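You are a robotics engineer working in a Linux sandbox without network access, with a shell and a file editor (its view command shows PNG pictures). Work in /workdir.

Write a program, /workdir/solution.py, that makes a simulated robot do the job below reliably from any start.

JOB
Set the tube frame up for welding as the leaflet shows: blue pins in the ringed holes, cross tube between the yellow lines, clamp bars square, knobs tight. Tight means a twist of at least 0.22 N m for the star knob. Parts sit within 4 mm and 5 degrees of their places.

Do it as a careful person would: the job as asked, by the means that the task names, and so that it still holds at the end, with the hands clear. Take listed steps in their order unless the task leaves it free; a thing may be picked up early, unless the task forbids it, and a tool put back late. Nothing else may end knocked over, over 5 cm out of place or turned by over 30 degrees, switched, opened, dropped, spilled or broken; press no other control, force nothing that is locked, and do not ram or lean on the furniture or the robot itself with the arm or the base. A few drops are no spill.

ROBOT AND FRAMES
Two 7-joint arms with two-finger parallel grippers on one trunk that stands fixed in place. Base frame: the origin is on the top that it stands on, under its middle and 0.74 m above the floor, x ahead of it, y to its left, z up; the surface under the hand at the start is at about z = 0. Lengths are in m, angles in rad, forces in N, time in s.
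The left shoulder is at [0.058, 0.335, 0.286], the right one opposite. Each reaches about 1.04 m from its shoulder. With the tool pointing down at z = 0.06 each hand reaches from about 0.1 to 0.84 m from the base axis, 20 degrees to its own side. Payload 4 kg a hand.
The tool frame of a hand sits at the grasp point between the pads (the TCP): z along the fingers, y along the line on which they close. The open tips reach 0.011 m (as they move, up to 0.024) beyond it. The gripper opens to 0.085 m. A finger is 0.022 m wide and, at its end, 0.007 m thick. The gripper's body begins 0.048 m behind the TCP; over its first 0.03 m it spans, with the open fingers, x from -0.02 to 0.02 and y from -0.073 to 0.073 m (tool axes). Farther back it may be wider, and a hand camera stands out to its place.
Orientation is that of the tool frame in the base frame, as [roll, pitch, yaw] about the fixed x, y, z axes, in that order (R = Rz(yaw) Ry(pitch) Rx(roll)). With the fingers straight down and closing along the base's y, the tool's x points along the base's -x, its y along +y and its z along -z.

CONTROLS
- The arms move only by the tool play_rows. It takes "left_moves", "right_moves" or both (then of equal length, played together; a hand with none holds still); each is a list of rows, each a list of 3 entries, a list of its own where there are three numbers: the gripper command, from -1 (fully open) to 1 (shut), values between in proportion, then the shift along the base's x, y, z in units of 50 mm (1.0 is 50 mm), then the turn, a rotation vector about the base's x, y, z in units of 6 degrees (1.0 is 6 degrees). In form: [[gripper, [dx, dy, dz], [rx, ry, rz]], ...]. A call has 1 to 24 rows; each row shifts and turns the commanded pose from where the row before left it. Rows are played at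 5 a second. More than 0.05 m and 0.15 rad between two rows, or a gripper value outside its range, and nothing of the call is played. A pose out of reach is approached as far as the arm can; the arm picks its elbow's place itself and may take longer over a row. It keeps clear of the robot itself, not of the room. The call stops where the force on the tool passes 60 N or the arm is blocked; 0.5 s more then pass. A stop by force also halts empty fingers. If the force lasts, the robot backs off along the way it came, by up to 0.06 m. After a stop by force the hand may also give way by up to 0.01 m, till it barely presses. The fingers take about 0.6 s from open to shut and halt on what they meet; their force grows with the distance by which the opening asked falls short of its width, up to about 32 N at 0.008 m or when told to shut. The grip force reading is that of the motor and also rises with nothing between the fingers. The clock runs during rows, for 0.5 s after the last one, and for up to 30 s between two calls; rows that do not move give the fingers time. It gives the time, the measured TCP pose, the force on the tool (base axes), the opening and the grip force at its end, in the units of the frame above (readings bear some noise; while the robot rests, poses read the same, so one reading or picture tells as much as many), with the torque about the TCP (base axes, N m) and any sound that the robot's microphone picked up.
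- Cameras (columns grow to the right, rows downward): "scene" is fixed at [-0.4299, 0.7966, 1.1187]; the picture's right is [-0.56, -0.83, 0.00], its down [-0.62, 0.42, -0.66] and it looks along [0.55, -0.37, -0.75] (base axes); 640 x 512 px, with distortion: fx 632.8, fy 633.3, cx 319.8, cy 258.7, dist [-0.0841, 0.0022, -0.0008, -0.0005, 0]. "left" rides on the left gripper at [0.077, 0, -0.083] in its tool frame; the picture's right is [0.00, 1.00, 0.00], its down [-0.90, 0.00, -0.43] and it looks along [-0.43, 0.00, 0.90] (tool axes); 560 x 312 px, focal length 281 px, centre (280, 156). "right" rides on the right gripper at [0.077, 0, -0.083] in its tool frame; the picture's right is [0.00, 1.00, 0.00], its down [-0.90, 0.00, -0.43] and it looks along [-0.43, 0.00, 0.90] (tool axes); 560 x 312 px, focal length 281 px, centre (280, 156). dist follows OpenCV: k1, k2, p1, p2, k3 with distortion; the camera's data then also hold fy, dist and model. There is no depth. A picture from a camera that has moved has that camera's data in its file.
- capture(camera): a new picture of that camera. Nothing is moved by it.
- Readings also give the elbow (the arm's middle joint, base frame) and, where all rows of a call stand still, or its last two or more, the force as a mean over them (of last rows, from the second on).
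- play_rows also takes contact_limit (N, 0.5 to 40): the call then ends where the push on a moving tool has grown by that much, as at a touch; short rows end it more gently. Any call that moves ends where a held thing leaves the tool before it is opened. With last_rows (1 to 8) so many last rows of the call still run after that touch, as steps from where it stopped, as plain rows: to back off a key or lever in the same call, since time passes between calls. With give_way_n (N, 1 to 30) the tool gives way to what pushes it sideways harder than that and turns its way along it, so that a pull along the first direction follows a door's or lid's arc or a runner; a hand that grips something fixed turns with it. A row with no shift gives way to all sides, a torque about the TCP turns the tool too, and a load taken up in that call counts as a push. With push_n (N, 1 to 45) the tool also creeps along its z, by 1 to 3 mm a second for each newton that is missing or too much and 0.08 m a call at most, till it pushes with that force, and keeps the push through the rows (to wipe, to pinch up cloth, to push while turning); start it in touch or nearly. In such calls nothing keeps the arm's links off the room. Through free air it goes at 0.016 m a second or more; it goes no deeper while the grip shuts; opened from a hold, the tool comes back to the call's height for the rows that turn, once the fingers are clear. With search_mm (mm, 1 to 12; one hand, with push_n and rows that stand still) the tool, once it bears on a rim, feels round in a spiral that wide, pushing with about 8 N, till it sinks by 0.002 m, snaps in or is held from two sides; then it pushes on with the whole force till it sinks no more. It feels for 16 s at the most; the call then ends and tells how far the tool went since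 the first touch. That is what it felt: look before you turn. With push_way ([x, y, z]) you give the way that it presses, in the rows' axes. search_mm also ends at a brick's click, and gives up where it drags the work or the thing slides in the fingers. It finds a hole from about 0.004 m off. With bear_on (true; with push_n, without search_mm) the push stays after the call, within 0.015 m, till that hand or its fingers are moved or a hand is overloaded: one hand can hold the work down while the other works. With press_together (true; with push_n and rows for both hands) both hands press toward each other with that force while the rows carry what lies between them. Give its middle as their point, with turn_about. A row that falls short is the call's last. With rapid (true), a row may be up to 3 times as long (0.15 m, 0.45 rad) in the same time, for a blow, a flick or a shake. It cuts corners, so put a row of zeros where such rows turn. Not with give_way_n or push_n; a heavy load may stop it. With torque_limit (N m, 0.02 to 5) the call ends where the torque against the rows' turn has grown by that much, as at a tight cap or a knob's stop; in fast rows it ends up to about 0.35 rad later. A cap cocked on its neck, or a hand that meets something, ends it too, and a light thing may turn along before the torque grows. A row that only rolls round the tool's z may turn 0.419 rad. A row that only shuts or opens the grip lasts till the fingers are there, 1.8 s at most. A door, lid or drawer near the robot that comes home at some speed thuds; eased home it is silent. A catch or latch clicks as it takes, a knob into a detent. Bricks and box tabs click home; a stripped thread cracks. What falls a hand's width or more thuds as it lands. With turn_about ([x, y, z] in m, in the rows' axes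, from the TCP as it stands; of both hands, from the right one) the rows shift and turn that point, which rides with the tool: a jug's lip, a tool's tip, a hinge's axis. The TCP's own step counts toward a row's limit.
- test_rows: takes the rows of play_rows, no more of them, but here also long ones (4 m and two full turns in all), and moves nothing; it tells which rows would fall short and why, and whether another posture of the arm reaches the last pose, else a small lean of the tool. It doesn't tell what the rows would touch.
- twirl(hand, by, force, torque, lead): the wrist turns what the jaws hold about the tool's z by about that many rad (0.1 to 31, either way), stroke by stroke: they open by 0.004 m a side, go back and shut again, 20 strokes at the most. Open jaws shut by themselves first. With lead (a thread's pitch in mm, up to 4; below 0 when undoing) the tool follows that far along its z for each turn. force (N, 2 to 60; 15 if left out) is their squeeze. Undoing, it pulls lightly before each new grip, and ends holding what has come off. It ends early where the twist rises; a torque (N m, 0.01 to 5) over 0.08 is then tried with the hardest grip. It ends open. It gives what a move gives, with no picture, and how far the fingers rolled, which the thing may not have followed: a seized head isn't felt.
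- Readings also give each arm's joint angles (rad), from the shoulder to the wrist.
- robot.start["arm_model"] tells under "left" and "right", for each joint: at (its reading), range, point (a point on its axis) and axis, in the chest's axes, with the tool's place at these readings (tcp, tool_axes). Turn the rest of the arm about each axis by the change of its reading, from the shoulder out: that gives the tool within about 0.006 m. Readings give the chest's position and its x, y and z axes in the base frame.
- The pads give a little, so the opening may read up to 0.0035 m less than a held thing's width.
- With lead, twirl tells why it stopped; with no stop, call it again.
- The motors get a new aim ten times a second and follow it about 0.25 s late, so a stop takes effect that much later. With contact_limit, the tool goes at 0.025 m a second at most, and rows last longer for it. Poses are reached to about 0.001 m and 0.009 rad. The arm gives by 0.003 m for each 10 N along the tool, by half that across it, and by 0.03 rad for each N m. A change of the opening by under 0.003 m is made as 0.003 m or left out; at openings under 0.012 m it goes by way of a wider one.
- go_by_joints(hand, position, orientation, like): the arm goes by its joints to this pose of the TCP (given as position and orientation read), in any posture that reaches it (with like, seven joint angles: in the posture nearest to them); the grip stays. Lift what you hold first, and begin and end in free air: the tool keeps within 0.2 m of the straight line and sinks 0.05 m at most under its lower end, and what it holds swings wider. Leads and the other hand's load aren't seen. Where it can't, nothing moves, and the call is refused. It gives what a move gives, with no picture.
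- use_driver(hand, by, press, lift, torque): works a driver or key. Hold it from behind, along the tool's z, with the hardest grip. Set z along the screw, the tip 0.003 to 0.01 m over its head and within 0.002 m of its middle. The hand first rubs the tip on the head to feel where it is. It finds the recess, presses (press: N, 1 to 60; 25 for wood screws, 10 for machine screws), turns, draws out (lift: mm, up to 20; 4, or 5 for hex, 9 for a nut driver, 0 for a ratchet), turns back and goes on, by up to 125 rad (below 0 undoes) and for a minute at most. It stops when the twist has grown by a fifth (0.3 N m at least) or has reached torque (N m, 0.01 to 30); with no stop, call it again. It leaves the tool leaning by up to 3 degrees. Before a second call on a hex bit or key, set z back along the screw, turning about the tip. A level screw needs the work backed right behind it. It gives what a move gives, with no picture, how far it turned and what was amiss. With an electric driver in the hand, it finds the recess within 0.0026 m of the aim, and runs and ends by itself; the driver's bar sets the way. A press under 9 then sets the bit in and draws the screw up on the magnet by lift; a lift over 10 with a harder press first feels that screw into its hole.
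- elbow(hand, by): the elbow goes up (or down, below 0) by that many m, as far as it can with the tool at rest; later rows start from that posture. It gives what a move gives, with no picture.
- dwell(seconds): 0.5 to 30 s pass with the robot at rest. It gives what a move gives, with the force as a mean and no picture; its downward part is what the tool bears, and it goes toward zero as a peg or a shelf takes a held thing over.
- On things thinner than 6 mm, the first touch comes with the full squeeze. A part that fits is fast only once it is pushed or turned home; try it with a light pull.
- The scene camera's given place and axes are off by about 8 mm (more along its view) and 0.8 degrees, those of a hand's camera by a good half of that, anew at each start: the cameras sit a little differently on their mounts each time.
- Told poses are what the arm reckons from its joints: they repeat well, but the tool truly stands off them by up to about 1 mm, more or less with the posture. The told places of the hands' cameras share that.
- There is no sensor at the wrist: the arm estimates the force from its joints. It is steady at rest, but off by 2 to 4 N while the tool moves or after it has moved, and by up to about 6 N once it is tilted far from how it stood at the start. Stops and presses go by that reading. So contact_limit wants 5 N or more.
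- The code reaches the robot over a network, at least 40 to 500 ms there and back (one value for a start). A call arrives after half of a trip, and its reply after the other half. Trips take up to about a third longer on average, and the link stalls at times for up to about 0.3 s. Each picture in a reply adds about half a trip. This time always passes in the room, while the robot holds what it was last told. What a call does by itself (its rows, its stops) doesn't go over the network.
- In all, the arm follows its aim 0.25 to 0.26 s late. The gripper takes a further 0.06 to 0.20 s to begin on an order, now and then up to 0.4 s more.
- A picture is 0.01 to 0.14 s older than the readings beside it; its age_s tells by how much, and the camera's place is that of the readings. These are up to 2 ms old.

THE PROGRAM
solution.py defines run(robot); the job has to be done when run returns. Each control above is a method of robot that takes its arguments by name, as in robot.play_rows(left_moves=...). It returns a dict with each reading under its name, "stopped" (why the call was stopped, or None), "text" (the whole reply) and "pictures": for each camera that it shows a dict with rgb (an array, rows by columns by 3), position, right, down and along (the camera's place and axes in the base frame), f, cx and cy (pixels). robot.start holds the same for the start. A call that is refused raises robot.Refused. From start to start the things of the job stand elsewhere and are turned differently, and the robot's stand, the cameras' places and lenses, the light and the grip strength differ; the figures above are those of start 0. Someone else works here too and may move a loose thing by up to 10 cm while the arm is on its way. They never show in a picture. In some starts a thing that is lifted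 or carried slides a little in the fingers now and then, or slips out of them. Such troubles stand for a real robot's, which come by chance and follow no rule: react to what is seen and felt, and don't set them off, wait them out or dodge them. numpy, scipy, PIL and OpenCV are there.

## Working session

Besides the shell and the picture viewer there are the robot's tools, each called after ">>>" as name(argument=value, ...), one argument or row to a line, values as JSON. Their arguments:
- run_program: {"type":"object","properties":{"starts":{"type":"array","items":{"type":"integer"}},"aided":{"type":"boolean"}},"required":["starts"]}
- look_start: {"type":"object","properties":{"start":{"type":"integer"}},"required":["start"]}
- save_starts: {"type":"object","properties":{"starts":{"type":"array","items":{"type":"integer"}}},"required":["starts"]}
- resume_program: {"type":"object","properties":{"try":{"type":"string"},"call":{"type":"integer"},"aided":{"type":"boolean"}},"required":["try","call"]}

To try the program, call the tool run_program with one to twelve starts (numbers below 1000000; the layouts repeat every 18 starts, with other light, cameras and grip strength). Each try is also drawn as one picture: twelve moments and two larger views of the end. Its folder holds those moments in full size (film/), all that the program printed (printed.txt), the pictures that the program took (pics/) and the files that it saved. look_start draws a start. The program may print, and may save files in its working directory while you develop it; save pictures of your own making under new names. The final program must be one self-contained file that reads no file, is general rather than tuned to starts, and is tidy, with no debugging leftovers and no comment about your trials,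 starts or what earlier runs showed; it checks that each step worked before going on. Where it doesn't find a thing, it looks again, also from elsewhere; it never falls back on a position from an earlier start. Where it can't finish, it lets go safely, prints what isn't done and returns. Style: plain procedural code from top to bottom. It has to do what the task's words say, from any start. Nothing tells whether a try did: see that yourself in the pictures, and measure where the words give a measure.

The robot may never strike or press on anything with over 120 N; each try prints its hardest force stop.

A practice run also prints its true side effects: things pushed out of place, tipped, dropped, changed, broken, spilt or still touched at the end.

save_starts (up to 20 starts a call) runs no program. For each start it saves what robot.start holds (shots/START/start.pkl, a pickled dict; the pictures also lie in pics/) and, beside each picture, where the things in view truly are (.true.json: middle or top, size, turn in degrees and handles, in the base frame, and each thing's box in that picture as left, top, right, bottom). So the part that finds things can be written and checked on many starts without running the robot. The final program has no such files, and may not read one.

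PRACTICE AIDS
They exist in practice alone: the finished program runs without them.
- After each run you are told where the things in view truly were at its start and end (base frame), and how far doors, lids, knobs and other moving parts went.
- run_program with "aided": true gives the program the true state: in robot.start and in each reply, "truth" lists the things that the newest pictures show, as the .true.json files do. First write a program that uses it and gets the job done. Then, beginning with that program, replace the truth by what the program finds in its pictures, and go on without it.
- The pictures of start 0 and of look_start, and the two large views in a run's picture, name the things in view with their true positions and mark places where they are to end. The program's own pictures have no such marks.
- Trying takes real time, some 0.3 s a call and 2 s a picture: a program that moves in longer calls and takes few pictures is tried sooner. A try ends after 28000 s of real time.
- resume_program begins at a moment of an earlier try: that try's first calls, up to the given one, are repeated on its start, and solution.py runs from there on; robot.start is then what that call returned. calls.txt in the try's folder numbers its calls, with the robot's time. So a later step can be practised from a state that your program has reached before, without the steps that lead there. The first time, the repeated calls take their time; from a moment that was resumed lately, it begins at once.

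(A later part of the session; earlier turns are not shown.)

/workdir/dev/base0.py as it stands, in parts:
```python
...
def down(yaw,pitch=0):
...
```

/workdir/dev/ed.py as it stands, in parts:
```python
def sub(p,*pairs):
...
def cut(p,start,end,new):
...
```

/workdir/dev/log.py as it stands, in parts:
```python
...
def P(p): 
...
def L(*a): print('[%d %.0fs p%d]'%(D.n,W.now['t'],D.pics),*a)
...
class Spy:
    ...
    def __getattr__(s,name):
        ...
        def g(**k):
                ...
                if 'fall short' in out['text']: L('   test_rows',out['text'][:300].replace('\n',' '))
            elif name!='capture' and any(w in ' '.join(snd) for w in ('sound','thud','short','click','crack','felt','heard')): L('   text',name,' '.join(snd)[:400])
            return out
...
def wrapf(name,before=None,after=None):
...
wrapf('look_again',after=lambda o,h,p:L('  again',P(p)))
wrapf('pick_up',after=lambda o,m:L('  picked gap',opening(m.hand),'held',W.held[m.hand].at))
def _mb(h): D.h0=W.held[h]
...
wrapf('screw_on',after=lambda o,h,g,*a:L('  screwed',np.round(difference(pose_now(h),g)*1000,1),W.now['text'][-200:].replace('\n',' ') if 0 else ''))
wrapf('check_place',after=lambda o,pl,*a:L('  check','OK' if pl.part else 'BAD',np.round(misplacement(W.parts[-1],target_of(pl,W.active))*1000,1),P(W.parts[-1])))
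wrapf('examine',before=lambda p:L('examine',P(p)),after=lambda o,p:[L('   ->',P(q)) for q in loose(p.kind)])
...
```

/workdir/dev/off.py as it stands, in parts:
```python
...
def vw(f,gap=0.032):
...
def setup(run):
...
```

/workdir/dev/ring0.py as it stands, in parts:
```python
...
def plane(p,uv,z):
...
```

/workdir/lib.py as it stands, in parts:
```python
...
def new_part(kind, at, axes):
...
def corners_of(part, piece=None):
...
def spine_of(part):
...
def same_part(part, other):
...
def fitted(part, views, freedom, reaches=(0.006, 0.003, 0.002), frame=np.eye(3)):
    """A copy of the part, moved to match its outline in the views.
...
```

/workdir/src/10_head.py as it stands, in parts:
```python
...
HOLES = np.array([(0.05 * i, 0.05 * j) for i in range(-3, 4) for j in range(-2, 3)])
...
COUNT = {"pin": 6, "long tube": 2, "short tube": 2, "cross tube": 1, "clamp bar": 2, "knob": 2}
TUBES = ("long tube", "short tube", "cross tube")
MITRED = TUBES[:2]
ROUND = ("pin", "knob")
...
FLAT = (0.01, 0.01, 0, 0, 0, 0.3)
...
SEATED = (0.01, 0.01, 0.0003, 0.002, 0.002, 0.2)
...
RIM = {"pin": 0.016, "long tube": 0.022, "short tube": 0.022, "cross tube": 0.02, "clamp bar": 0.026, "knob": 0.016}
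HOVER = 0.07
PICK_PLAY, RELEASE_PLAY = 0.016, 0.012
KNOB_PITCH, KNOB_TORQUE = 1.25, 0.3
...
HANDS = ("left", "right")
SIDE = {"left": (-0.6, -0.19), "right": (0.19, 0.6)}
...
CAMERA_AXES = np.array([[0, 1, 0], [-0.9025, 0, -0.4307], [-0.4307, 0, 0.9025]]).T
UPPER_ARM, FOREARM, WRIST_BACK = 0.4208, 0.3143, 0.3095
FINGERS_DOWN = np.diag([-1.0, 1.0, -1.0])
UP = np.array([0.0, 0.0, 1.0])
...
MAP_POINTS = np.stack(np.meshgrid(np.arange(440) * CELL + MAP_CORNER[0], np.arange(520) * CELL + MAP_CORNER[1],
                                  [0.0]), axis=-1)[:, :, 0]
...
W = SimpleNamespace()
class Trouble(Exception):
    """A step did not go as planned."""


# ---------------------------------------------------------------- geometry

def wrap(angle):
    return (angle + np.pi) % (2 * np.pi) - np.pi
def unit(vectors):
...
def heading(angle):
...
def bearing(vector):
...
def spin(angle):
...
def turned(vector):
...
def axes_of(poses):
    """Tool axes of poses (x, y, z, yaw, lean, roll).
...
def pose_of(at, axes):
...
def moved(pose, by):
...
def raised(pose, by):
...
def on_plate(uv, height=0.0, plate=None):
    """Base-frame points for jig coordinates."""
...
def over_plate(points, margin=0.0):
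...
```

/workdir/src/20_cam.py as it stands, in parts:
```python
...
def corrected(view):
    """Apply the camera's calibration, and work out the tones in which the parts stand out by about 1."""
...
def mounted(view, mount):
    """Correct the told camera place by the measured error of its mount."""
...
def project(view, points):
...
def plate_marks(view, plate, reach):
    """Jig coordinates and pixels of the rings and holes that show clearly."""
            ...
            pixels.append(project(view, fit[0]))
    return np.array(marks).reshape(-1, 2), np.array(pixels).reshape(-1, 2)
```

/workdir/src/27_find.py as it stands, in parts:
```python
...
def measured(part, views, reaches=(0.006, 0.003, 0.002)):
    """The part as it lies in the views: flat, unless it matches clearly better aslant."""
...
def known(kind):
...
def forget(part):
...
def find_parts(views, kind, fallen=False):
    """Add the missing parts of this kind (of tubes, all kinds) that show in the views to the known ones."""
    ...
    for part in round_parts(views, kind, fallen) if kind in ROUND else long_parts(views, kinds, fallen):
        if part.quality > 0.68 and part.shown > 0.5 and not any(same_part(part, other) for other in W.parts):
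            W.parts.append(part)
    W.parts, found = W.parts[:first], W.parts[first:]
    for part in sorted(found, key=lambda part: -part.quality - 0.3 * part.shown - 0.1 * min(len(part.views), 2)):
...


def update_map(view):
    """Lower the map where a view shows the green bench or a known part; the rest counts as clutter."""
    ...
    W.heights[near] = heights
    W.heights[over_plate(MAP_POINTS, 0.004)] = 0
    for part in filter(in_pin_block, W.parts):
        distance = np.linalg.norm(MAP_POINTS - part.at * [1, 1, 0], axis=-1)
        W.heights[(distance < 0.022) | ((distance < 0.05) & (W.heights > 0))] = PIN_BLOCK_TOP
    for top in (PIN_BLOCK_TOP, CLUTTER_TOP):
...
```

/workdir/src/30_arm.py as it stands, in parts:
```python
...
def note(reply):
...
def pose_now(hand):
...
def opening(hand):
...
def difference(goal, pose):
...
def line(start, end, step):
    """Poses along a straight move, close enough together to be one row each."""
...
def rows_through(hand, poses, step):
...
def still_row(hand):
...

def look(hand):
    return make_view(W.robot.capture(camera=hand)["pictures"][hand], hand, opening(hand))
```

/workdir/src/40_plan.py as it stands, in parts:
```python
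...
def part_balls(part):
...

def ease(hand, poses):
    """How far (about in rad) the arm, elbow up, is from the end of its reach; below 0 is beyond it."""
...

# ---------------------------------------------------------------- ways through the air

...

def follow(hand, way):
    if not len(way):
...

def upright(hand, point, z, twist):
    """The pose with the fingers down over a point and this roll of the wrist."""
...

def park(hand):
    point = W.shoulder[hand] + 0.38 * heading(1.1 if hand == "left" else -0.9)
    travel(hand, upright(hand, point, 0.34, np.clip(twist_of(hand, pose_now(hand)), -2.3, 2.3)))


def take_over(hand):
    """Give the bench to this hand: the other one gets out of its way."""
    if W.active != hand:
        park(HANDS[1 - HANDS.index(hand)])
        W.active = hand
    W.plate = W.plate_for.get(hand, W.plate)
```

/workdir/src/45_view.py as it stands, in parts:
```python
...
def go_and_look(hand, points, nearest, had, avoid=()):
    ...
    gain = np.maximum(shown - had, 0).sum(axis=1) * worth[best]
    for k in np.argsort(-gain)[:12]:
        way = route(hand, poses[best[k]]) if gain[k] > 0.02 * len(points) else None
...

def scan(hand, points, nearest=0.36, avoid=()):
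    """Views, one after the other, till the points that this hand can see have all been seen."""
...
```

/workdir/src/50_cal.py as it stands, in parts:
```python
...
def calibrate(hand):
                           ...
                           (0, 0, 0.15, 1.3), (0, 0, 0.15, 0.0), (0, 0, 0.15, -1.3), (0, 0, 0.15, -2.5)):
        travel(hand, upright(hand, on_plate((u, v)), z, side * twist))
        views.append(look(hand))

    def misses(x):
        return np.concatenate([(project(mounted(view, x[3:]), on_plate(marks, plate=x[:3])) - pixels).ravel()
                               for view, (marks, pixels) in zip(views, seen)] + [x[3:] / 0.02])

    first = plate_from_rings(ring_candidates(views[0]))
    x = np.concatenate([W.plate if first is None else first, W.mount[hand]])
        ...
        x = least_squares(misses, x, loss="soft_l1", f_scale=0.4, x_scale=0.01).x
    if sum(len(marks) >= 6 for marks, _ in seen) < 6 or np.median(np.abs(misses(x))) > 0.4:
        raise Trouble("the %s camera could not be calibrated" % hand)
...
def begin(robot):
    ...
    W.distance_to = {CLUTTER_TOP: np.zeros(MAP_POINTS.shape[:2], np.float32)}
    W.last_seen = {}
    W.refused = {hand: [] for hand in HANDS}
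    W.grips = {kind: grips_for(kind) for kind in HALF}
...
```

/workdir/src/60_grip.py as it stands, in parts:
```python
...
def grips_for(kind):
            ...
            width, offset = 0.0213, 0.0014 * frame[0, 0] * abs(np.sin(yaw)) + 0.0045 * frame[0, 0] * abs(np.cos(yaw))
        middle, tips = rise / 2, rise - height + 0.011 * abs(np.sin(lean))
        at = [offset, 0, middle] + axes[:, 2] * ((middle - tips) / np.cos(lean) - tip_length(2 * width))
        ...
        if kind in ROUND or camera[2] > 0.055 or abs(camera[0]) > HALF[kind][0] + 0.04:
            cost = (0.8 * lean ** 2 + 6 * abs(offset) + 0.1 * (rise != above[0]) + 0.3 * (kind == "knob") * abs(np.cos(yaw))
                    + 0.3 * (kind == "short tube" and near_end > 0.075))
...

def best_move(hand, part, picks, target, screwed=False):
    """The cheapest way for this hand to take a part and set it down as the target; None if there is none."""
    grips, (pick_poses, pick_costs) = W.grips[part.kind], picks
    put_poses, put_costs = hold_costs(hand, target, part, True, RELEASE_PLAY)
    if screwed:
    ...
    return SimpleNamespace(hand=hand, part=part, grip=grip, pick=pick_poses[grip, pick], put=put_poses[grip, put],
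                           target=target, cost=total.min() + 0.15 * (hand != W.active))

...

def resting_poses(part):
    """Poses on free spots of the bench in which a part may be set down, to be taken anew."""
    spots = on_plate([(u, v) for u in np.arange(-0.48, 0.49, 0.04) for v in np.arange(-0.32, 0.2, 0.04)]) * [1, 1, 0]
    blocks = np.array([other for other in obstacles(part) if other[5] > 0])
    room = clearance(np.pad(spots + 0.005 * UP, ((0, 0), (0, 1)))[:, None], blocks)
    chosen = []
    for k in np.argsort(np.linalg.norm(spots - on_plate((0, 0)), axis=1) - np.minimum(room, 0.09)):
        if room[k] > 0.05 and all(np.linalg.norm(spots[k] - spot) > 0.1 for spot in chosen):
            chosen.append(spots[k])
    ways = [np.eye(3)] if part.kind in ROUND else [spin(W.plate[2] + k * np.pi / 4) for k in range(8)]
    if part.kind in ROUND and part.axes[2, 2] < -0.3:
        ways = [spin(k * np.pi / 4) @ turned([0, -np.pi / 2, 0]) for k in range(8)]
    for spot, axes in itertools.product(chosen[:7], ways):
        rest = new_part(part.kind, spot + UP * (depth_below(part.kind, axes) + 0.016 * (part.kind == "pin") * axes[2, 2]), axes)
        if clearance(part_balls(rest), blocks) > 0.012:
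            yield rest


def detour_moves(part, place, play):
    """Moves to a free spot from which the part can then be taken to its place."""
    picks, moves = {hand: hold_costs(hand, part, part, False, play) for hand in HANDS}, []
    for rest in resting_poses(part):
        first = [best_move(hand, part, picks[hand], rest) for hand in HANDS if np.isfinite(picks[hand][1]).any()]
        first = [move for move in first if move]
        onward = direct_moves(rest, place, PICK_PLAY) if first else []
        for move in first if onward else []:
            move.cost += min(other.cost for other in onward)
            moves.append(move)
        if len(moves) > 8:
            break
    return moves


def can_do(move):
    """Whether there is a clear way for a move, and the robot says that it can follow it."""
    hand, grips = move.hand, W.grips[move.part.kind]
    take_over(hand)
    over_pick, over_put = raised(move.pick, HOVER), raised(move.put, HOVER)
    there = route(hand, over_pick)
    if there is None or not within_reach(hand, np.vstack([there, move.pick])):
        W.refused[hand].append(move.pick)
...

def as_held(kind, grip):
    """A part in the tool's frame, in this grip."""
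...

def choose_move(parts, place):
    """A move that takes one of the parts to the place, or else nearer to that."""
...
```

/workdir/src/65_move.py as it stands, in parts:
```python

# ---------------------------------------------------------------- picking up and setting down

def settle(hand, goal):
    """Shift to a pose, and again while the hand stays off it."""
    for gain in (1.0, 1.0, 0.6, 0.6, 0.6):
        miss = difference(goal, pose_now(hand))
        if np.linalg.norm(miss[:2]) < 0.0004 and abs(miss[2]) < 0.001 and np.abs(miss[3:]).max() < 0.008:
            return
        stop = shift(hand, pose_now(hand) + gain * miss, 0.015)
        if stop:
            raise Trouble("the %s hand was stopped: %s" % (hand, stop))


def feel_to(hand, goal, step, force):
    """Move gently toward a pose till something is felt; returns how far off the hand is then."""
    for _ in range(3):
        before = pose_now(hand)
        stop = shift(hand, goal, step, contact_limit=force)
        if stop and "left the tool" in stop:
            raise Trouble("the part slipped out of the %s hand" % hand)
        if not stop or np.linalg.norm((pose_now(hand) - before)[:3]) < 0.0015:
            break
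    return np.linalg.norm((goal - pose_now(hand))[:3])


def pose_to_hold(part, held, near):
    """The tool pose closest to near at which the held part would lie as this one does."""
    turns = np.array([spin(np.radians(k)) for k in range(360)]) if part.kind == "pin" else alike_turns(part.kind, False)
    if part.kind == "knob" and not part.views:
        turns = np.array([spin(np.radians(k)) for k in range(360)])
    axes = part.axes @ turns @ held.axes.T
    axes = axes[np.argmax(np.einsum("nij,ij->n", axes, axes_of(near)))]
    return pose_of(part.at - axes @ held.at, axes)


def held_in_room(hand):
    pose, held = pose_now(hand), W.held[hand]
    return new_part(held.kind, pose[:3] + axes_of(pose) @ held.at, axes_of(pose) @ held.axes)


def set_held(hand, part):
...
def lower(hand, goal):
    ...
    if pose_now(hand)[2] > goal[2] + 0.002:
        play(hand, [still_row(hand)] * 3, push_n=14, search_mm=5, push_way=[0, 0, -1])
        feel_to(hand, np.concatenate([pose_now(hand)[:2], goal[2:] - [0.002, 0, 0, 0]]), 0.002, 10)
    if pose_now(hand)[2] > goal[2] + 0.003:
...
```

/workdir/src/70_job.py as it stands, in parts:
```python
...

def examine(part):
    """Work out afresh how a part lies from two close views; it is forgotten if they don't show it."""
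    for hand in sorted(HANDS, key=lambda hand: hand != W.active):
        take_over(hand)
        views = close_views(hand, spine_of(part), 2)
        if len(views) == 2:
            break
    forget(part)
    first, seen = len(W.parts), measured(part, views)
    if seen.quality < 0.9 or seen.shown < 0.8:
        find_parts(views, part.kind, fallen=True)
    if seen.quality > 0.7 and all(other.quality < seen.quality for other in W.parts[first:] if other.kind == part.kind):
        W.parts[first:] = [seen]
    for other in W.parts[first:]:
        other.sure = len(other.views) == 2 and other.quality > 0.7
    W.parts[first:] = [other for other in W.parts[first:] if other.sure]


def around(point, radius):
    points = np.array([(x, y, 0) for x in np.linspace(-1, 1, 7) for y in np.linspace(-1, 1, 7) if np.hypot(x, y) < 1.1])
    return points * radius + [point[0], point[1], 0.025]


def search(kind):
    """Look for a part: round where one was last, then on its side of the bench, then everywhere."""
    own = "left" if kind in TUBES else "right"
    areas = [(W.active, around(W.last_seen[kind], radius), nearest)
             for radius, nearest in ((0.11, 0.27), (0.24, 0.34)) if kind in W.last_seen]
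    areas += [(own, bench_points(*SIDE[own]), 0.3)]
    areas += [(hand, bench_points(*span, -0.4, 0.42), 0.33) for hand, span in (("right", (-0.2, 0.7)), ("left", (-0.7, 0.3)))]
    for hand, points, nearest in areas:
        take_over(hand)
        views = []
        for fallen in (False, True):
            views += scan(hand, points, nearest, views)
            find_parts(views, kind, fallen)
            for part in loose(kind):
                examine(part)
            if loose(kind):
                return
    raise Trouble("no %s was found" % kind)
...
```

View /workdir/view/a.png

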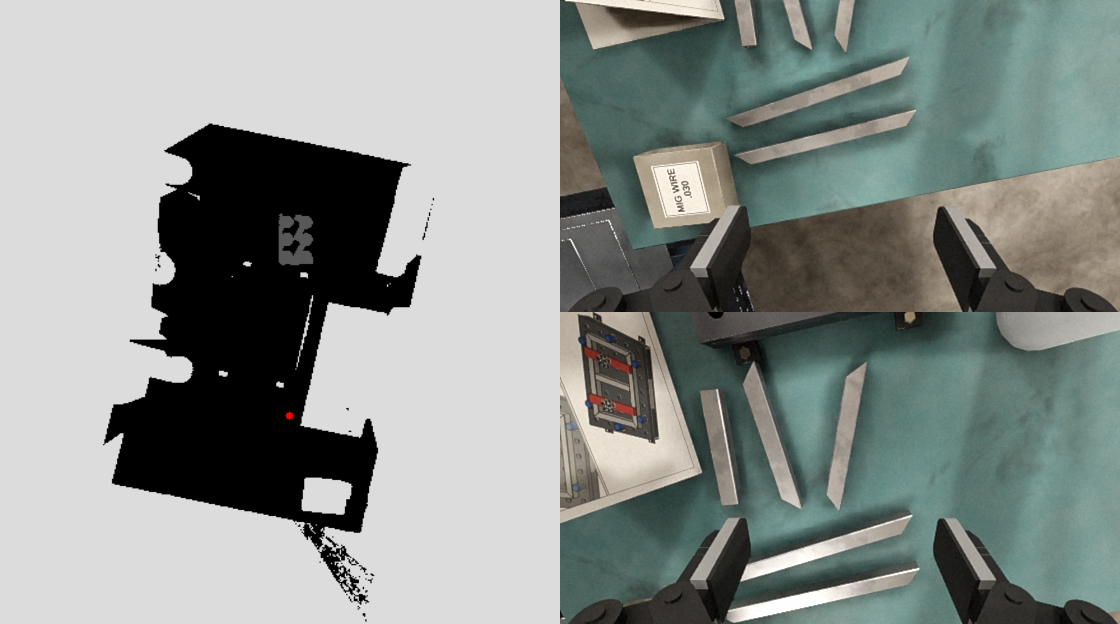

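```bash
cd /workdir
python3 - <<'EOF'
import sys; sys.path.insert(0,'dev')
from ed import *
sub('10_head.py',('''    """A step did not go as planned."""
''','''    """A step did not go as planned."""


class OutOfReach(Trouble):
    """The arm has no way to a pose."""
'''),
('UPPER_ARM, FOREARM','MAST = np.array([(0.03, 0.0), (-0.09, 0.0)])\nUPPER_ARM, FOREARM'))

sub('20_cam.py',('''    return np.array(marks).reshape(-1, 2), np.array(pixels).reshape(-1, 2)

''','''    return np.array(marks).reshape(-1, 2), np.array(pixels).reshape(-1, 2)


def registered(view):
    """Trim the camera's place in a view of the jig by the holes that show in it."""
    marks, pixels = plate_marks(view, W.plate, 3)
    if len(marks) < 6:
        return view

    def misses(trim):
        return np.append((project(mounted(view, W.mount[view.hand] + trim), on_plate(marks)) - pixels).ravel() / 0.2,
                         trim / np.repeat([0.001, 0.002], 3))

    return mounted(view, W.mount[view.hand] + least_squares(misses, np.zeros(6), loss="soft_l1", x_scale=0.001).x)
'''))

sub('27_find.py',('''    W.heights[over_plate(MAP_POINTS, 0.004)] = 0
''','''    W.heights[over_plate(MAP_POINTS, 0.004)] = 0
    if W.leaflet is not None:
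        W.heights[block_distances(MAP_POINTS, W.leaflet[None]) < 0.012] = 0
'''),
('''        if part.quality > 0.68 and part.shown > 0.5 and not any(same_part(part, other) for other in W.parts):
            W.parts.append(part)
''','''        doubted = part.quality < 0.95 and any(same_part(part, other) for other in W.ruled_out)
        if part.quality > 0.68 and part.shown > 0.5 and not doubted and not any(same_part(part, other) for other in W.parts):
            W.parts.append(part)
'''))

sub('30_arm.py',('''def look(hand):''','''def must_shift(hand, goal, step=0.02):
    heed(hand, shift(hand, goal, step))


def heed(hand, stop=None):
    """Raise Trouble if the hand was stopped, or has lost what it held."""
    if W.held[hand] is not None and (opening(hand) < 0.006 or "left the tool" in (stop or "")):
        raise Trouble("the %s slipped out of the %s hand" % (W.held[hand].kind, hand))
    if stop:
        raise Trouble("the %s hand was stopped: %s" % (hand, stop))


def look(hand):'''))

cut('40_plan.py','def ease(hand, poses):','# ---------------------------------------------------------------- ways through','''def elbow_over(wrist):
    """Where the elbow is at its highest, as seen from the shoulder."""
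    span, level = np.linalg.norm(wrist, axis=1), np.hypot(wrist[:, 0], wrist[:, 1])
    lift = np.arctan2(wrist[:, 2], level) + np.arccos(
        np.clip((UPPER_ARM ** 2 + span ** 2 - FOREARM ** 2) / (2 * UPPER_ARM * span), -1, 1))
    return UPPER_ARM * np.column_stack([wrist[:, :2] * (np.cos(lift) / level)[:, None], np.sin(lift)])


def ease(hand, poses):
    """How far (about in rad) the arm, elbow up, is from the end of its reach; below 0 is beyond it."""
    axes, wrist = axes_of(poses), wrist_of(hand, poses)
    span, level = np.linalg.norm(wrist, axis=1), np.hypot(wrist[:, 0], wrist[:, 1])
    forearm = unit(wrist - elbow_over(wrist))
    bend = np.arccos(np.clip(np.sum(forearm * axes[:, :, 2], axis=1), -1, 1))
    hinge = np.cross(axes[:, :, 2], forearm)
    roll = np.arctan2(np.sum(hinge * axes[:, :, 0], axis=1), np.sum(hinge * axes[:, :, 1], axis=1))
    mast = MAST - W.shoulder[hand][:2]
    share = np.clip(wrist[:, :2] @ mast.T / level[:, None] ** 2, 0, 1)
    off_mast = np.linalg.norm(share[..., None] * wrist[:, None, :2] - mast, axis=-1).min(axis=1)
    return np.min([(span - 0.26) * 8, (0.72 - span) * 8, (level - 0.15) * 8, (off_mast - 0.08) * 8, 1.97 - bend,
                   bend - 0.25, 2.92 - np.abs(roll), 2.8 - np.abs(bearing(wrist.T))], axis=0)


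def plain_posture(hand, pose):
    """Roughly the joint angles that reach a pose with the elbow up."""
    wrist, sign = wrist_of(hand, pose), 1 if hand == "right" else -1
    upper = elbow_over(wrist[None])[0] / UPPER_ARM
    forearm = unit(wrist - UPPER_ARM * upper)
    angles = (sign * bearing(wrist), np.arcsin(upper @ heading(bearing(wrist))), 0.0, np.arccos(upper @ forearm), 0.0,
              np.arccos(forearm @ axes_of(pose)[:, 2]), sign * twist_of(hand, pose))
    return [float(angle) for angle in angles]


''')
cut('40_plan.py','def follow(hand, way):','def upright(','''def swivel(hand):
    """How far the elbow has swung out of the arm's upright plane."""
    return abs(W.now[hand + "_joint angles"][2])


def go_plainly(hand, goal):
    """Go by the joints to a pose, into the posture with the elbow up."""
    try:
        note(W.robot.go_by_joints(hand=hand, position=goal[:3].tolist(), like=plain_posture(hand, goal),
                                  orientation=Rotation.from_matrix(axes_of(goal)).as_euler("xyz").tolist()))
    except W.robot.Refused:
        return
    heed(hand, W.now["stopped"])


def straighten(hand, allowed=0.45):
    """Bring the elbow back up; it wanders as the wrist rolls."""
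    if swivel(hand) > allowed:
        note(W.robot.elbow(hand=hand, by=0.3))
        heed(hand)
    room = clearance(balls_at(pose_now(hand)[None], laden(opening(hand), W.held[hand])), obstacles())[0]
    if swivel(hand) > 1.5 * allowed and room > 0.008 + 0.02 * swivel(hand) ** 2:
        go_plainly(hand, pose_now(hand))


def can_follow(hand, way):
    """Ask the robot whether it can follow a way without meeting itself or a joint's end."""
    return "fall short" not in W.robot.test_rows(**{hand + "_moves": rows_through(hand, way, 0.04)[:24]})["text"]


def follow(hand, way):
    for stretch in np.array_split(way, len(way) // 22 + 1) if len(way) else ():
        if not can_follow(hand, stretch):
            straighten(hand, 0.1)
            if not can_follow(hand, stretch):
                raise OutOfReach("the %s arm can't follow its way" % hand)
        heed(hand, play(hand, rows_through(hand, stretch, 0.04) + [still_row(hand)]))
        if not arrived(hand, stretch[-1]):
            must_shift(hand, stretch[-1], 0.01)
        if not arrived(hand, stretch[-1]):
            raise OutOfReach("the %s hand fell short" % hand)
        straighten(hand)


def travel(hand, goal):
    way = route(hand, goal)
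    if way is None:
        raise OutOfReach("there is no clear way for the %s hand" % hand)
    follow(hand, way)


''')
cut('40_plan.py','def park(hand):','def take_over(','''def park(hand):
    """Take a hand out to its own side, high over the bench."""
    point = W.shoulder[hand] + 0.44 * heading(1.1 if hand == "left" else -0.8)
    if swivel(hand) > 0.8 and pose_now(hand)[2] > 0.2:
        must_shift(hand, raised(pose_now(hand), 0.36 - pose_now(hand)[2]), 0.03)
        roll = W.now[hand + "_joint angles"][6] * (1 if hand == "right" else -1)
        go_plainly(hand, upright(hand, point, 0.36, np.clip(roll, -2.3, 2.3)))
    travel(hand, upright(hand, point, 0.34, np.clip(twist_of(hand, pose_now(hand)), -2.3, 2.3)))


''')

cut('45_view.py','    for k in np.argsort(-gain)[:12]:','def scan(','''    for k in np.argsort(-gain)[:min(12, np.sum(gain > 0.02 * len(points)))]:
        try:
            travel(hand, poses[best[k]])
        except OutOfReach:
            continue
        return look(hand), shown[k]
    return None, None


''')

sub('50_cal.py',('''        travel(hand, upright(hand, on_plate((u, v)), z, side * twist))
        views.append(look(hand))
''','''        try:
            travel(hand, upright(hand, on_plate((u, v)), z, side * twist))
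        except OutOfReach:
            continue
        views.append(look(hand))
    if len(views) < 5:
        raise Trouble("the %s hand can't get over the jig" % hand)
'''),
('for marks, _ in seen) < 6 or','for marks, _ in seen) < 5 or'),
('    W.last_seen = {}\n','    W.last_seen, W.ruled_out, W.sought, W.came_from, W.in_doubt = {}, [], set(), None, False\n'))

# grips
sub('60_grip.py',('''        middle, tips = rise / 2''','''        if face[0]:
            rise = 0.011
        middle, tips = rise / 2'''),
('''            cost = (0.8 * lean ** 2 + 6 * abs(offset) + 0.1 * (rise != above[0])''','''            cost = (0.8 * lean ** 2 + 6 * abs(offset) + 0.1 * (rise != above[0])'''),
('''    put_poses, put_costs = hold_costs(hand, target, part, True, RELEASE_PLAY)''','''    put_poses, put_costs = hold_costs(hand, target, part, True, release_play(target))'''),
('''def best_move(''','''def on_edge(part):
    """Whether a tube or bar has no flat side down."""
    return part.kind not in ROUND and abs(part.axes[2, 1]) > 0.5


def release_play(target):
    return 0.004 if on_edge(target) else RELEASE_PLAY


def best_move('''),
('0.15 * (hand != W.active)','0.1 * (hand != W.active)'))
cut('60_grip.py','def resting_poses(part):','def as_held(','''def resting_poses(part):
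    """Poses on free spots of the bench: how a part may be let go there, and how it is then meant to lie.

    What lies on its side or upside down can't be turned all the way; it is let go where it tips the right way.
    """
    spots = on_plate([(u, v) for u in np.arange(-0.48, 0.49, 0.04) for v in np.arange(-0.32, 0.2, 0.04)]) * [1, 1, 0]
    blocks = np.array([other for other in obstacles(part) if other[5] > 0])
    room = clearance(np.pad(spots + 0.005 * UP, ((0, 0), (0, 1)))[:, None], blocks)
    chosen = []
    for k in np.argsort(np.linalg.norm(spots - on_plate((0, 0)), axis=1) - 1.5 * np.minimum(room, 0.09)):
        if room[k] > 0.05 and all(np.linalg.norm(spots[k] - spot) > 0.1 for spot in chosen):
            chosen.append(spots[k])
    tilts = [np.eye(3)]
    if part.kind in ROUND and part.axes[2, 2] < -0.3:
        tilts = [turned([0, -angle, 0]) for angle in (1.15, np.pi / 2)]
    elif on_edge(part):
        tilts = [turned([0.66 * np.sign(part.axes[2, 1]), 0, 0])]
    yaws = [0] if part.kind in ROUND and len(tilts) == 1 else W.plate[2] + np.arange(8) * np.pi / 4
    for spot, tilt, yaw in itertools.product(chosen[:8], tilts, yaws):
        loosed, rest = (new_part(part.kind, spot, axes) for axes in (spin(yaw) @ tilt, spin(yaw)))
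        for pose in (loosed, rest):
            pose.at[2] = 0.004 * on_edge(pose) - corners_of(pose)[:, 2].min()
        if clearance(part_balls(rest), blocks) > 0.02:
            yield loosed, rest


def detour_moves(part, place, play):
    """Moves to a free spot from which the part can then be taken to a place of its kind."""
    picks, moves = {hand: hold_costs(hand, part, part, False, play) for hand in HANDS}, []
    hands = [hand for hand in HANDS if np.isfinite(picks[hand][1]).any()]
    for loosed, rest in resting_poses(part) if hands else ():
        first = [move for move in (best_move(hand, part, picks[hand], loosed) for hand in hands) if move]
        onward = direct_moves(rest, place, PICK_PLAY) if first else []
        for move in first if onward else []:
            move.cost += min(other.cost for other in onward)
            moves.append(move)
        if len(moves) > 8:
            break
    return moves


def has_way(move):
    """Whether there is a clear way to the part, and with it to its target."""
    hand, grips = move.hand, W.grips[move.part.kind]
    over_pick, over_put, width = raised(move.pick, HOVER), raised(move.put, HOVER), grips.width[move.grip]
    laden_balls = laden(width, as_held(move.part.kind, move.grip))
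    if way_between(hand, pose_now(hand), over_pick, hand_balls(width + move.play), obstacles()) is None:
        W.refused[hand].append(move.pick)
    elif way_between(hand, over_pick, over_put, laden_balls, obstacles(move.part)) is None:
        W.refused[hand] += [move.pick, move.put]
    else:
        return True
    return False


''')
cut('60_grip.py','def choose_move(parts, place):',None,'''def choose_move(parts, place, ways=(direct_moves, detour_moves)):
    """A move that takes one of the parts to the place, or else nearer to that."""
    for moves_for, play in itertools.product(ways, (PICK_PLAY, 0.008)):
        for _ in range(6):
            moves = [move for part in parts for move in moves_for(part, place, play)]
            if not moves:
                break
            move = min(moves, key=lambda move: move.cost)
            move.play, move.place = play, place if moves_for is direct_moves else None
            if has_way(move):
                return move
    raise Trouble("no way was found to move the %s" % place.kind)
''')

open('src/65_move.py','w').write('''

# ---------------------------------------------------------------- picking up and setting down

def settle(hand, goal):
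    """Shift to a pose, and again while the hand stays off it."""
    for gain in (1.0, 1.0, 0.6, 0.6, 0.6):
        miss = difference(goal, pose_now(hand))
        if np.linalg.norm(miss[:2]) < 0.0004 and abs(miss[2]) < 0.001 and np.abs(miss[3:]).max() < 0.008:
            return
        must_shift(hand, pose_now(hand) + gain * miss, 0.015)


def feel_to(hand, goal, step, force):
    """Move gently toward a pose till something is felt; returns how far off the hand is then."""
    for _ in range(3):
        before = pose_now(hand)
        stop = shift(hand, goal, step, contact_limit=force)
        heed(hand, stop if stop and "as much as was asked" not in stop else None)
        if not stop or np.linalg.norm((pose_now(hand) - before)[:3]) < 0.0015:
            break
    return np.linalg.norm((goal - pose_now(hand))[:3])


def pose_to_hold(part, held, near):
    """The tool pose closest to near at which the held part would lie as this one does."""
    turns = alike_turns(part.kind, False)
    if part.kind == "pin" or (part.kind == "knob" and not part.views):
        turns = np.array([spin(np.radians(k)) for k in range(360)])
    axes = part.axes @ turns @ held.axes.T
    axes = axes[np.argmax(np.einsum("nij,ij->n", axes, axes_of(near)))]
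    return pose_of(part.at - axes @ held.at, axes)


def held_in_room(hand):
    pose, held = pose_now(hand), W.held[hand]
    return new_part(held.kind, pose[:3] + axes_of(pose) @ held.at, axes_of(pose) @ held.axes)


def set_held(hand, part):
    pose = pose_now(hand)
    W.held[hand] = new_part(part.kind, (part.at - pose[:3]) @ axes_of(pose), axes_of(pose).T @ part.axes)


def look_again(hand, part):
    """Measure a part once more from right above it, since someone may have moved it."""
    view = look(hand)
    seen = fitted(part, [view], FLAT)
    change = seen.at - part.at
    if seen.quality < 0.6 or np.linalg.norm(change) > 0.005:
        for other in loose(part.kind):
            there = fitted(other, [view], FLAT)
            if other is not part and there.shown > 0.8 and there.quality < 0.5:
                forget(other)
        forget(part)
        find_parts([view], part.kind)
        for other in loose(part.kind):
            other.sure &= not any(other_view is view for other_view in other.views)
        raise Trouble("the %s is no longer where it was" % part.kind)
    if part.kind == "long tube":
        change -= part.axes[:, 0] * (change @ part.axes[:, 0])
    part.at, part.axes = part.at + change, seen.axes
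    update_map(view)


def take_hold(move):
    """Go to a part and shut the jaws on it."""
    hand, part = move.hand, move.part
    held, width = as_held(part.kind, move.grip), W.grips[part.kind].width[move.grip]
    take_over(hand)
    set_jaws(hand, width + move.play)
    try:
        travel(hand, raised(move.pick, HOVER))
        look_again(hand, part)
        pose = pose_to_hold(part, held, move.pick)
        if not can_follow(hand, line(pose_now(hand), pose, 0.02)):
            raise OutOfReach("the %s hand can't get down to the %s" % (hand, part.kind))
    except OutOfReach:
        W.refused[hand].append(move.pick)
        raise
    settle(hand, raised(pose, corners_of(part)[:, 2].max() - pose[2] + tip_length(width) + 0.006))
    part.sure = False
    if feel_to(hand, pose, 0.005, 12) > 0.003:
        W.refused[hand].append(move.pick)
        raise Trouble("the fingers met something beside the %s" % part.kind)
    set_jaws(hand, 0.0)
    if abs(opening(hand) - width) > 0.0035:
        W.refused[hand].append(move.pick)
        raise Trouble("the %s was not gripped" % part.kind)
    forget(part)
    set_held(hand, part)
    W.held[hand].at[1], W.held[hand].axes, W.came_from = held.at[1], held.axes, held_in_room(hand)


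def lift(hand, step=0.02):
    must_shift(hand, raised(pose_now(hand), HOVER), step)


def let_go(hand):
    """Open the jaws a little and draw the hand clear; returns the part as it was left."""
    part, fingers = held_in_room(hand), axes_of(pose_now(hand))[:, 2]
    W.held[hand] = None
    W.parts.append(part)
    set_jaws(hand, opening(hand) + release_play(part))
    if on_edge(part):
        must_shift(hand, moved(pose_now(hand), -0.03 * unit(fingers * [1, 1, 0]) + 0.001 * UP), 0.004)
    lift(hand)
    return part


def measure_in_hand(hand):
    """Find how the held part sits between the fingers, where it may have slid or swung."""
    view, part, axes = look(hand), held_in_room(hand), axes_of(pose_now(hand))
    freedom = (0.005, 0.0005, 0.003, 0.005, 0.08, 0.005)
    seen = fitted(part, [view], freedom, frame=axes)
    if seen.quality < 0.85:
        guesses = [new_part(part.kind, part.at + axes @ (x, 0, z), turned(swung * axes[:, 1]) @ part.axes)
                   for x, z, swung in itertools.product((-0.006, 0, 0.006), (0, 0.006), (-0.2, 0, 0.2))]
        other = max((fitted(guess, [view], freedom, frame=axes) for guess in guesses), key=quality)
        seen = other if other.quality > max(seen.quality + 0.15, 0.75) else seen
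    if seen.quality > 0.6:
        set_held(hand, seen)


def lower(hand, goal, rim):
    """Lower the held part onto its seat, feeling round for that if the part lands on a rim this high."""
    feel_to(hand, raised(goal, -0.003), 0.002, 10)
    if pose_now(hand)[2] > goal[2] + 0.003 and rim:
        heed(hand, play(hand, [still_row(hand)] * 3, push_n=14, search_mm=5, push_way=[0, 0, -1]) and None)
        feel_to(hand, raised(pose_now(hand), goal[2] - 0.003 - pose_now(hand)[2]), 0.002, 10)
        if pose_now(hand)[2] > goal[2] + 0.4 * rim:
            raise Trouble("the %s would not go down into its place" % W.held[hand].kind)


def screw_on(hand, goal):
    """Turn the held knob, which is on its stud, till it is tight."""
    for _ in range(7):
        stop = note(W.robot.twirl(hand=hand, by=15, lead=KNOB_PITCH, torque=KNOB_TORQUE))["stopped"]
        if stop:
            break
    W.grip[hand] = 1 - opening(hand) / 0.0425
    if not stop or "torque asked" not in stop or pose_now(hand)[2] > goal[2] + 0.005:
        let_go(hand)
        raise Trouble("the knob did not come tight: %s" % stop)


def set_down(hand, target, near, place=None):
    """Carry the held part to a target, lower it till it rests, and let go; returns it as it was left."""
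    aside = np.zeros(3) if place is None else spin(W.plate[2]) @ place.aside
    rim = 0.0 if place is None else RIM[target.kind]
    try:
        travel(hand, raised(near, HOVER))
        measure_in_hand(hand)
        goal = pose_to_hold(target, W.held[hand], near)
        if not can_follow(hand, line(pose_now(hand), goal, 0.02)):
            raise OutOfReach("the %s hand can't get down with the %s" % (hand, target.kind))
    except OutOfReach:
        W.refused[hand].append(near)
        raise
    settle(hand, raised(moved(goal, aside), rim + 0.006))
    if place is not None and place.kind == "knob":
        feel_to(hand, raised(goal, rim - 0.004), 0.002, 10)
        screw_on(hand, goal)
    else:
        lower(hand, raised(moved(goal, aside), -0.003 * on_edge(target)), rim)
    if aside.any():
        slide_to(hand, moved(goal, -0.3 * aside))
    return let_go(hand)


def slide_to(hand, goal):
    """Slide the held part on its seat to a pose, or till it meets something."""
    goal = raised(goal, pose_now(hand)[2] - goal[2])
    for gain in (1.0, 0.8, 0.6):
        miss = difference(goal, pose_now(hand))
        along = abs(miss[:3] @ held_in_room(hand).axes[:, 0])
        if gain == 1.0 or along > 0.0003 or abs(miss[3]) > 0.012:
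            feel_to(hand, pose_now(hand) + gain * miss, 0.001, 12)


def carry(move):
    take_hold(move)
    lift(move.hand, 0.012)
    return set_down(move.hand, move.target, move.put, move.place)


def adjust(move):
    """Put right a part that is nearly in its place, without lifting it."""
    hand = move.hand
    take_hold(move)
    goal = pose_to_hold(move.target, W.held[hand], pose_now(hand))
    if move.part.kind == "knob":
        screw_on(hand, goal)
    else:
        slide_to(hand, moved(goal, -0.3 * spin(W.plate[2]) @ move.place.aside))
    return let_go(hand)
''')
cut('70_job.py','def examine(part):',None,'''def examine(part):
    """Work out afresh how a part lies from two close views; it is forgotten if they don't show it."""
    for hand in sorted(HANDS, key=lambda hand: hand != W.active):
        take_over(hand)
        views = close_views(hand, spine_of(part), 2)
        if len(views) == 2:
            break
    W.parts = [other for other in W.parts if other is not part]
    first, seen = len(W.parts), measured(part, views)
    if seen.quality < 0.9 or seen.shown < 0.8:
        find_parts(views, part.kind, fallen=True)
    if seen.quality > 0.7 and all(other.quality < seen.quality for other in W.parts[first:] if other.kind == part.kind):
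        W.parts[first:] = [seen]
    for other in W.parts[first:]:
        other.sure = len(other.views) == len(views) and np.linalg.norm(other.at - part.at) < 0.1
    if not any(same_part(part, other) for other in W.parts[first:]):
        W.ruled_out.append(part)
    for view in views:
        update_map(view)


def around(point, radius):
    points = np.array([(x, y, 0) for x in np.linspace(-1, 1, 7) for y in np.linspace(-1, 1, 7) if np.hypot(x, y) < 1.1])
    return points * radius + [point[0], point[1], 0.025]


def all_found(kind):
    return sum(part.sure for part in known(kind)) == COUNT[kind]


def search(kind):
    """Look for missing parts: round where one was last, then on their side of the bench, then everywhere."""
    own = "left" if kind in TUBES else "right"
    areas = [(W.active, around(W.last_seen[kind], radius), nearest)
             for radius, nearest in ((0.11, 0.27), (0.24, 0.34)) if kind in W.last_seen]
    areas += [(own, bench_points(*SIDE[own]), 0.3)]
    areas += [(hand, bench_points(*span, -0.4, 0.42), 0.33) for hand, span in (("right", (-0.2, 0.7)), ("left", (-0.7, 0.3)))]
    W.ruled_out = []
    for hand, points, nearest in areas:
        views = []
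        for fallen in (False, True):
            take_over(hand)
            views += scan(hand, points, nearest, views)
            for _ in range(4):
                find_parts(views, kind, fallen)
                doubtful = [part for part in loose(kind) if not part.sure]
                if all_found(kind):
                    return
                if not doubtful:
                    break
                for part in doubtful:
                    examine(part)


def misplacement(part, target):
    """How far a part is off: along, across and up (m), and its turn (rad)."""
    axis = 2 if part.kind in ROUND else 1
    facing = part.axes[:, axis] @ target.axes[:, axis]
    turn = np.arccos(min(1.0, facing if part.kind in ROUND + MITRED else abs(facing)))
    return np.abs(np.append((part.at - target.at) @ target.axes, turn))


def allowance(place):
    """How far off a part may be. The long tubes have to be exact for the short ones to go in between."""
    open_ends = any(other.kind == "short tube" and other.part is None for other in W.places)
    if place.kind == "long tube" and open_ends and place.tries < 5:
        return np.array([0.0007, 0.0012, 0.0025, 0.012])
    return np.array([0.003, 0.0025, 0.003, 0.04])


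def check_place(place, part, views):
    """Look at a part that should be in its place, from more sides if need be, and note whether it is."""
    target, limit = target_of(place, W.active), allowance(place)
    starts = [new_part(part.kind, target.at, spin(turn) @ target.axes)
              for turn in (np.arange(5) * 0.25 if part.kind == "knob" else [0.0])]
    exact, own = limit[0] < 0.001, []
    while True:
        seen = max((fitted(start, own if exact else views + own, SEATED) for start in starts), key=quality)
        clear = seen.quality > 0.6 and seen.shown > (0.85 if exact else 0.3)
        good = clear and (misplacement(seen, target) < limit).all()
        more = [] if good or (clear and own) or len(own) > 1 else close_views(W.active, spine_of(target), 1, own)
        if not more:
            break
        own += map(registered, more)
    clear = seen.quality > 0.6
    if clear:
        part.at, part.axes, part.views = seen.at, seen.axes, seen.views
    part.sure, part.quality, part.shown = clear, seen.quality, seen.shown
    place.part = part if good else None


def review():
    """Make sure that what has been placed is still in place."""
    views = [registered(view) for view in scan(W.active, on_plate(HOLES, 0.02), 0.24)]
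    for place in W.places:
        if place.part is not None:
            check_place(place, place.part, views)
    W.in_doubt = False


def nearly_placed(part, place):
    height = RIM["knob"] + 0.002 if part.kind == "knob" else 0.003
    reach = 0.004 if part.kind in ROUND else 0.015
    return part.kind == place.kind and (misplacement(part, target_of(place, W.active)) < (reach, reach, height, 0.25)).all()


def fill(place):
    """Do the next thing toward filling a place."""
    kind = place.kind
    doubtful = [part for part in W.parts if not part.sure and (part.kind == kind or over_plate(part.at, 0.03))]
    if doubtful:
        return examine(doubtful[0])
    if not all_found(kind) and not (kind in W.sought and loose(kind)):
        W.sought.add(kind)
        search(kind)
        if not loose(kind):
            raise Trouble("no %s was found" % kind)
        return
    if W.in_doubt:
        return review()
    strays = [part for other in COUNT for part in loose(other) if over_plate(part.at, 0.03) and part.at[2] > 0.035
              and not any(nearly_placed(part, spot) for spot in W.places)]
    there = [part for part in loose(kind) if nearly_placed(part, place)]
    if strays and (there or strays[0].kind != kind):
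        carry(choose_move(strays[:1], next(spot for spot in W.places if spot.kind == strays[0].kind), (detour_moves,)))
        W.in_doubt = True
    elif there and kind != "knob" and (misplacement(there[0], target_of(place, W.active)) < allowance(place)).all():
        place.part = there[0]
    else:
        spare = [part for part in loose(kind) if not any(nearly_placed(part, spot) for spot in W.places)]
        move = choose_move(there or [part for part in strays if part.kind == kind] or spare or loose(kind), place)
        part = adjust(move) if there and move.place else carry(move)
        W.in_doubt = bool(strays)
        if move.place:
            place.tries += 1
            check_place(place, part, [registered(look(move.hand))])


def recover(hand):
    """Get a hand free after trouble: what it still holds is put back, and it is lifted clear."""
    if W.held[hand] is not None:
        W.in_doubt |= bool(over_plate(pose_now(hand)[:3], 0.12))
        try:
            heed(hand, W.now["stopped"] if "left the tool" in (W.now["stopped"] or "") else None)
            must_shift(hand, raised(pose_now(hand), max(0.14 - pose_now(hand)[2], 0.0)))
            set_down(hand, W.came_from, W.gripped_at)
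        except Trouble:
            set_free(hand)
    elif W.grip[hand] > 0.9:
        set_jaws(hand, max(opening(hand) + RELEASE_PLAY, 0.04))
    shift(hand, raised(pose_now(hand), max(0.14 - pose_now(hand)[2], 0.0)))


def set_free(hand):
    """Lower whatever is still between the fingers onto what is under it, and open them."""
    if W.held[hand] is not None:
        part, W.held[hand] = held_in_room(hand), None
        W.last_seen[part.kind] = part.at
        W.sought.discard(part.kind)
        if opening(hand) > 0.006:
            shift(hand, raised(pose_now(hand), -part.at[2]), 0.004, contact_limit=8)
    set_jaws(hand, max(opening(hand) + RELEASE_PLAY, 0.04))


def survey():
    take_over("right")
    first = find_plate()
    for hand in ("right", "left"):
        take_over(hand)
        views = calibrate(hand)
        if W.leaflet is None:
            W.leaflet = find_leaflet(views + [corrected(first)])
        for view in views:
            update_map(view)
        views = views[:1] + scan(hand, bench_points(*SIDE[hand]))
        for kind in ("long tube",) if hand == "left" else ("pin", "clamp bar", "knob"):
            find_parts(views, kind)


def set_up():
    """Fill the places in their order, and look the jig over before each clamping step."""
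    troubles, reviewed = 0, set()
    for _ in range(120):
        place = next((place for place in W.places if place.part is None), None)
        if place is None or troubles > 8:
            return
        if place.kind in ("clamp bar", "knob") and place.kind not in reviewed:
            reviewed.add(place.kind)
            W.in_doubt = True
        try:
            fill(place)
            troubles *= place.part is None
        except Trouble as trouble:
            print("Trying again: %s." % trouble)
            troubles += 1
            recover(W.active)


def run(robot):
    begin(robot)
    survey()
    set_up()
    review()
    park(W.active)
    for place in W.places:
        if place.part is None:
            print("Not done: the %s at %s on the jig." % (place.kind, place.uv))
''')
sub('65_move.py',("W.held[hand].at[1], W.held[hand].axes, W.came_from = held.at[1], held.axes, held_in_room(hand)","W.held[hand].at[1], W.held[hand].axes = held.at[1], held.axes\n    W.came_from = (held_in_room(hand), pose_now(hand))"),
("        heed(hand, play(hand, [still_row(hand)] * 3, push_n=14, search_mm=5, push_way=[0, 0, -1]) and None)\n","        play(hand, [still_row(hand)] * 3, push_n=14, search_mm=5, push_way=[0, 0, -1])\n"))
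sub('70_job.py',("set_down(hand, W.came_from, W.gripped_at)","set_down(hand, *W.came_from)"))
sub('/workdir/dev/log.py',("wrapf('pick_up',after=lambda o,m:L('  picked gap'","wrapf('review',before=lambda:L('review'))\nwrapf('adjust',before=lambda m:L('  adjust'))\nwrapf('slide_to',after=lambda o,h,g:L('  slid',np.round(difference(pose_now(h),g)*1000,1),W.now[h+'_force']))\nwrapf('go_plainly',after=lambda o,h,g:L('  plainly',h,W.now[h+'_joint angles']))\nwrapf('take_hold',after=lambda o,m:L('  picked gap'"),
("after=lambda o,pl,*a:L('  check','OK' if pl.part else 'BAD',np.round(misplacement(W.parts[-1],target_of(pl,W.active))*1000,1),P(W.parts[-1])))","after=lambda o,pl,p,*a:L('  check','OK' if pl.part else 'BAD',np.round(misplacement(p,target_of(pl,W.active))*1000,1),P(p)))"),
("any(w in ' '.join(snd) for w in ('sound','thud','short','click','crack','felt','heard'))","(name=='twirl' or (name!='elbow' and any(w in ' '.join(snd) for w in ('sound','thud','short','click','crack','felt','heard','touch'))))"))
EOF
dev/build.sh dev/log.py; cd dev; python3 p1.py
```

```text
010_start18 | pi r  c0.1 l0.2 x0 0.14 0s | pi r  c0.1 l-0.2 x-0 0.14 0s | pi r  c0.1 l-0.2 x-0 0.14 0s | pi r  c0.0 l-0.0 x0 0.13 0s | pi r  c0.1 l-0.2 x-0 0.14 0s | pi r  c0.1 l0.2 x0 0.14 0s | lo l  c0.7 l-0.0 x0 0.13 0s | lo l  c0.2 l0.2 x0 0.14 0s | sh l  c1.0 l0.6 x-25 0.14 0s | sh l  c0.6 l0.4 x-27 0.14 0s | cr l  c0.1 l0.2 x0 0.14 0s | cl l  c0.2 l0.2 x0 0.15 0s | cl r  c0.2 l0.2 x0 0.15 0s | kn r  c0.0 l-0.0 x0 0.16 1s | kn l  c0.4 l-0.0 x0 0.16 0s
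010_start19 | pi r  c0.1 l-0.2 x-0 0.14 1s | pi l  c0.1 l-0.0 x0 0.13 0s | pi l  c0.1 l0.2 x0 0.14 0s | pi l  c0.0 l-0.0 x0 0.13 0s | pi l  c0.1 l0.2 x0 0.14 0s | pi l  c0.1 l-0.0 x0 0.13 0s | lo l  c0.1 l-0.0 x0 0.13 0s | lo l  c0.2 l-0.2 x-0 0.14 0s | sh l  c0.3 l-0.0 x-42 0.13 0s | sh l  c0.6 l0.2 x-41 0.14 0s | cr l  c0.1 l0.2 x0 0.14 0s | cl l  c0.1 l0.2 x0 0.15 0s | cl r  c0.5 l0.4 x0 0.15 0s | kn r  c0.0 l-0.0 x0 0.16 1s | kn r  c0.0 l-0.0 x0 0.16 0s
010_start21 | pi r  c0.1 l-0.2 x-0 0.14 1s | pi r  c0.1 l-0.2 x-0 0.14 0s | pi r  c0.1 l0.2 x0 0.14 0s | pi r  c0.0 l-0.0 x0 0.13 0s | pi r  c0.1 l0.2 x0 0.14 0s | pi r  c0.1 l0.2 x0 0.14 0s | lo l  c0.2 l-0.2 x-0 0.14 0s | lo l  c0.3 l0.2 x0 0.14 0s | sh l  c0.9 l0.4 x-27 0.14 0s | sh l  c0.4 l0.2 x-41 0.14 0s | cr l  c0.1 l0.2 x0 0.14 0s | cl r  c0.2 l-0.0 x0 0.15 0s | cl r  c0.1 l0.2 x0 0.15 0s | kn r  c0.0 l-0.0 x0 0.16 1s | kn r  c0.0 l-0.0 x0 0.16 0s
010_start23 | pi r  c0.2 l0.2 x0 0.14 1s | pi l  c0.1 l-0.0 x0 0.13 0s | pi l  c0.1 l0.2 x0 0.14 0s | pi l  c0.0 l-0.0 x0 0.13 0s | pi l  c0.1 l0.2 x0 0.14 0s | pi l  c0.1 l-0.0 x0 0.13 0s | lo l  c0.1 l-0.0 x0 0.13 0s | lo l  c0.4 l0.4 x1 0.14 0s | sh l  c0.3 l-0.0 x-42 0.13 0s | sh l  c0.3 l-0.0 x-42 0.13 0s | cr l  c0.1 l0.2 x0 0.14 0s | cl l  c0.4 l0.4 x0 0.15 0s | cl l  c0.9 l0.2 x-49 0.15 0s | kn l  c0.0 l-0.0 x0 0.16 1s | kn l  c0.9 l-0.0 x0 0.16 0s
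010_start24 | pi r  c0.1 l0.2 x0 0.14 0s | pi l  c0.1 l-0.0 x0 0.13 0s | pi l  c0.1 l0.2 x0 0.14 0s | pi l  c0.2 l-0.2 x-0 0.14 0s | pi l  c0.4 l0.4 x1 0.14 0s | pi l  c0.4 l-0.4 x-1 0.14 0s | lo l  c0.1 l-0.0 x0 0.13 0s | lo l  c0.4 l0.4 x1 0.14 0s | sh l  c0.4 l-0.0 x-42 0.13 0s | sh l  c0.3 l-0.0 x-42 0.13 0s | cr l  c0.1 l0.2 x0 0.14 0s | cl r  c0.6 l0.4 x0 NOWAY 0s | cl r  c0.8 l0.4 x0 NOWAY 0s | kn l  c0.1 l-0.0 x0 0.16 1s | kn l  c0.7 l-0.0 x0 0.16 0s
010_start25 | pi r  c0.1 l0.2 x0 0.14 1s | pi l  c0.1 l-0.0 x0 0.13 0s | pi l  c0.1 l0.2 x0 0.14 0s | pi l  c0.1 l-0.2 x-0 0.14 0s | pi l  c0.4 l0.2 x0 0.14 0s | pi l  c0.4 l-0.4 x-1 0.14 0s | lo l  c0.1 l-0.0 x0 0.13 0s | lo l  c0.4 l0.4 x1 0.14 0s | sh l  c0.5 l-0.0 x-42 0.13 0s | sh l  c0.3 l-0.0 x-42 0.13 0s | cr l  c0.2 l0.2 x0 0.14 0s | cl r  c1.1 l0.4 x0 NOWAY 0s | cl r  c1.3 l0.4 x0 NOWAY 0s | kn l  c0.7 l-0.0 x0 0.16 1s | kn l narrow c0.7 l-0.0 x0 0.16 1s
{'pin': 52, 'long tube': 202, 'short tube': 206, 'cross tube': 42, 'clamp bar': 206, 'knob': 208}
```

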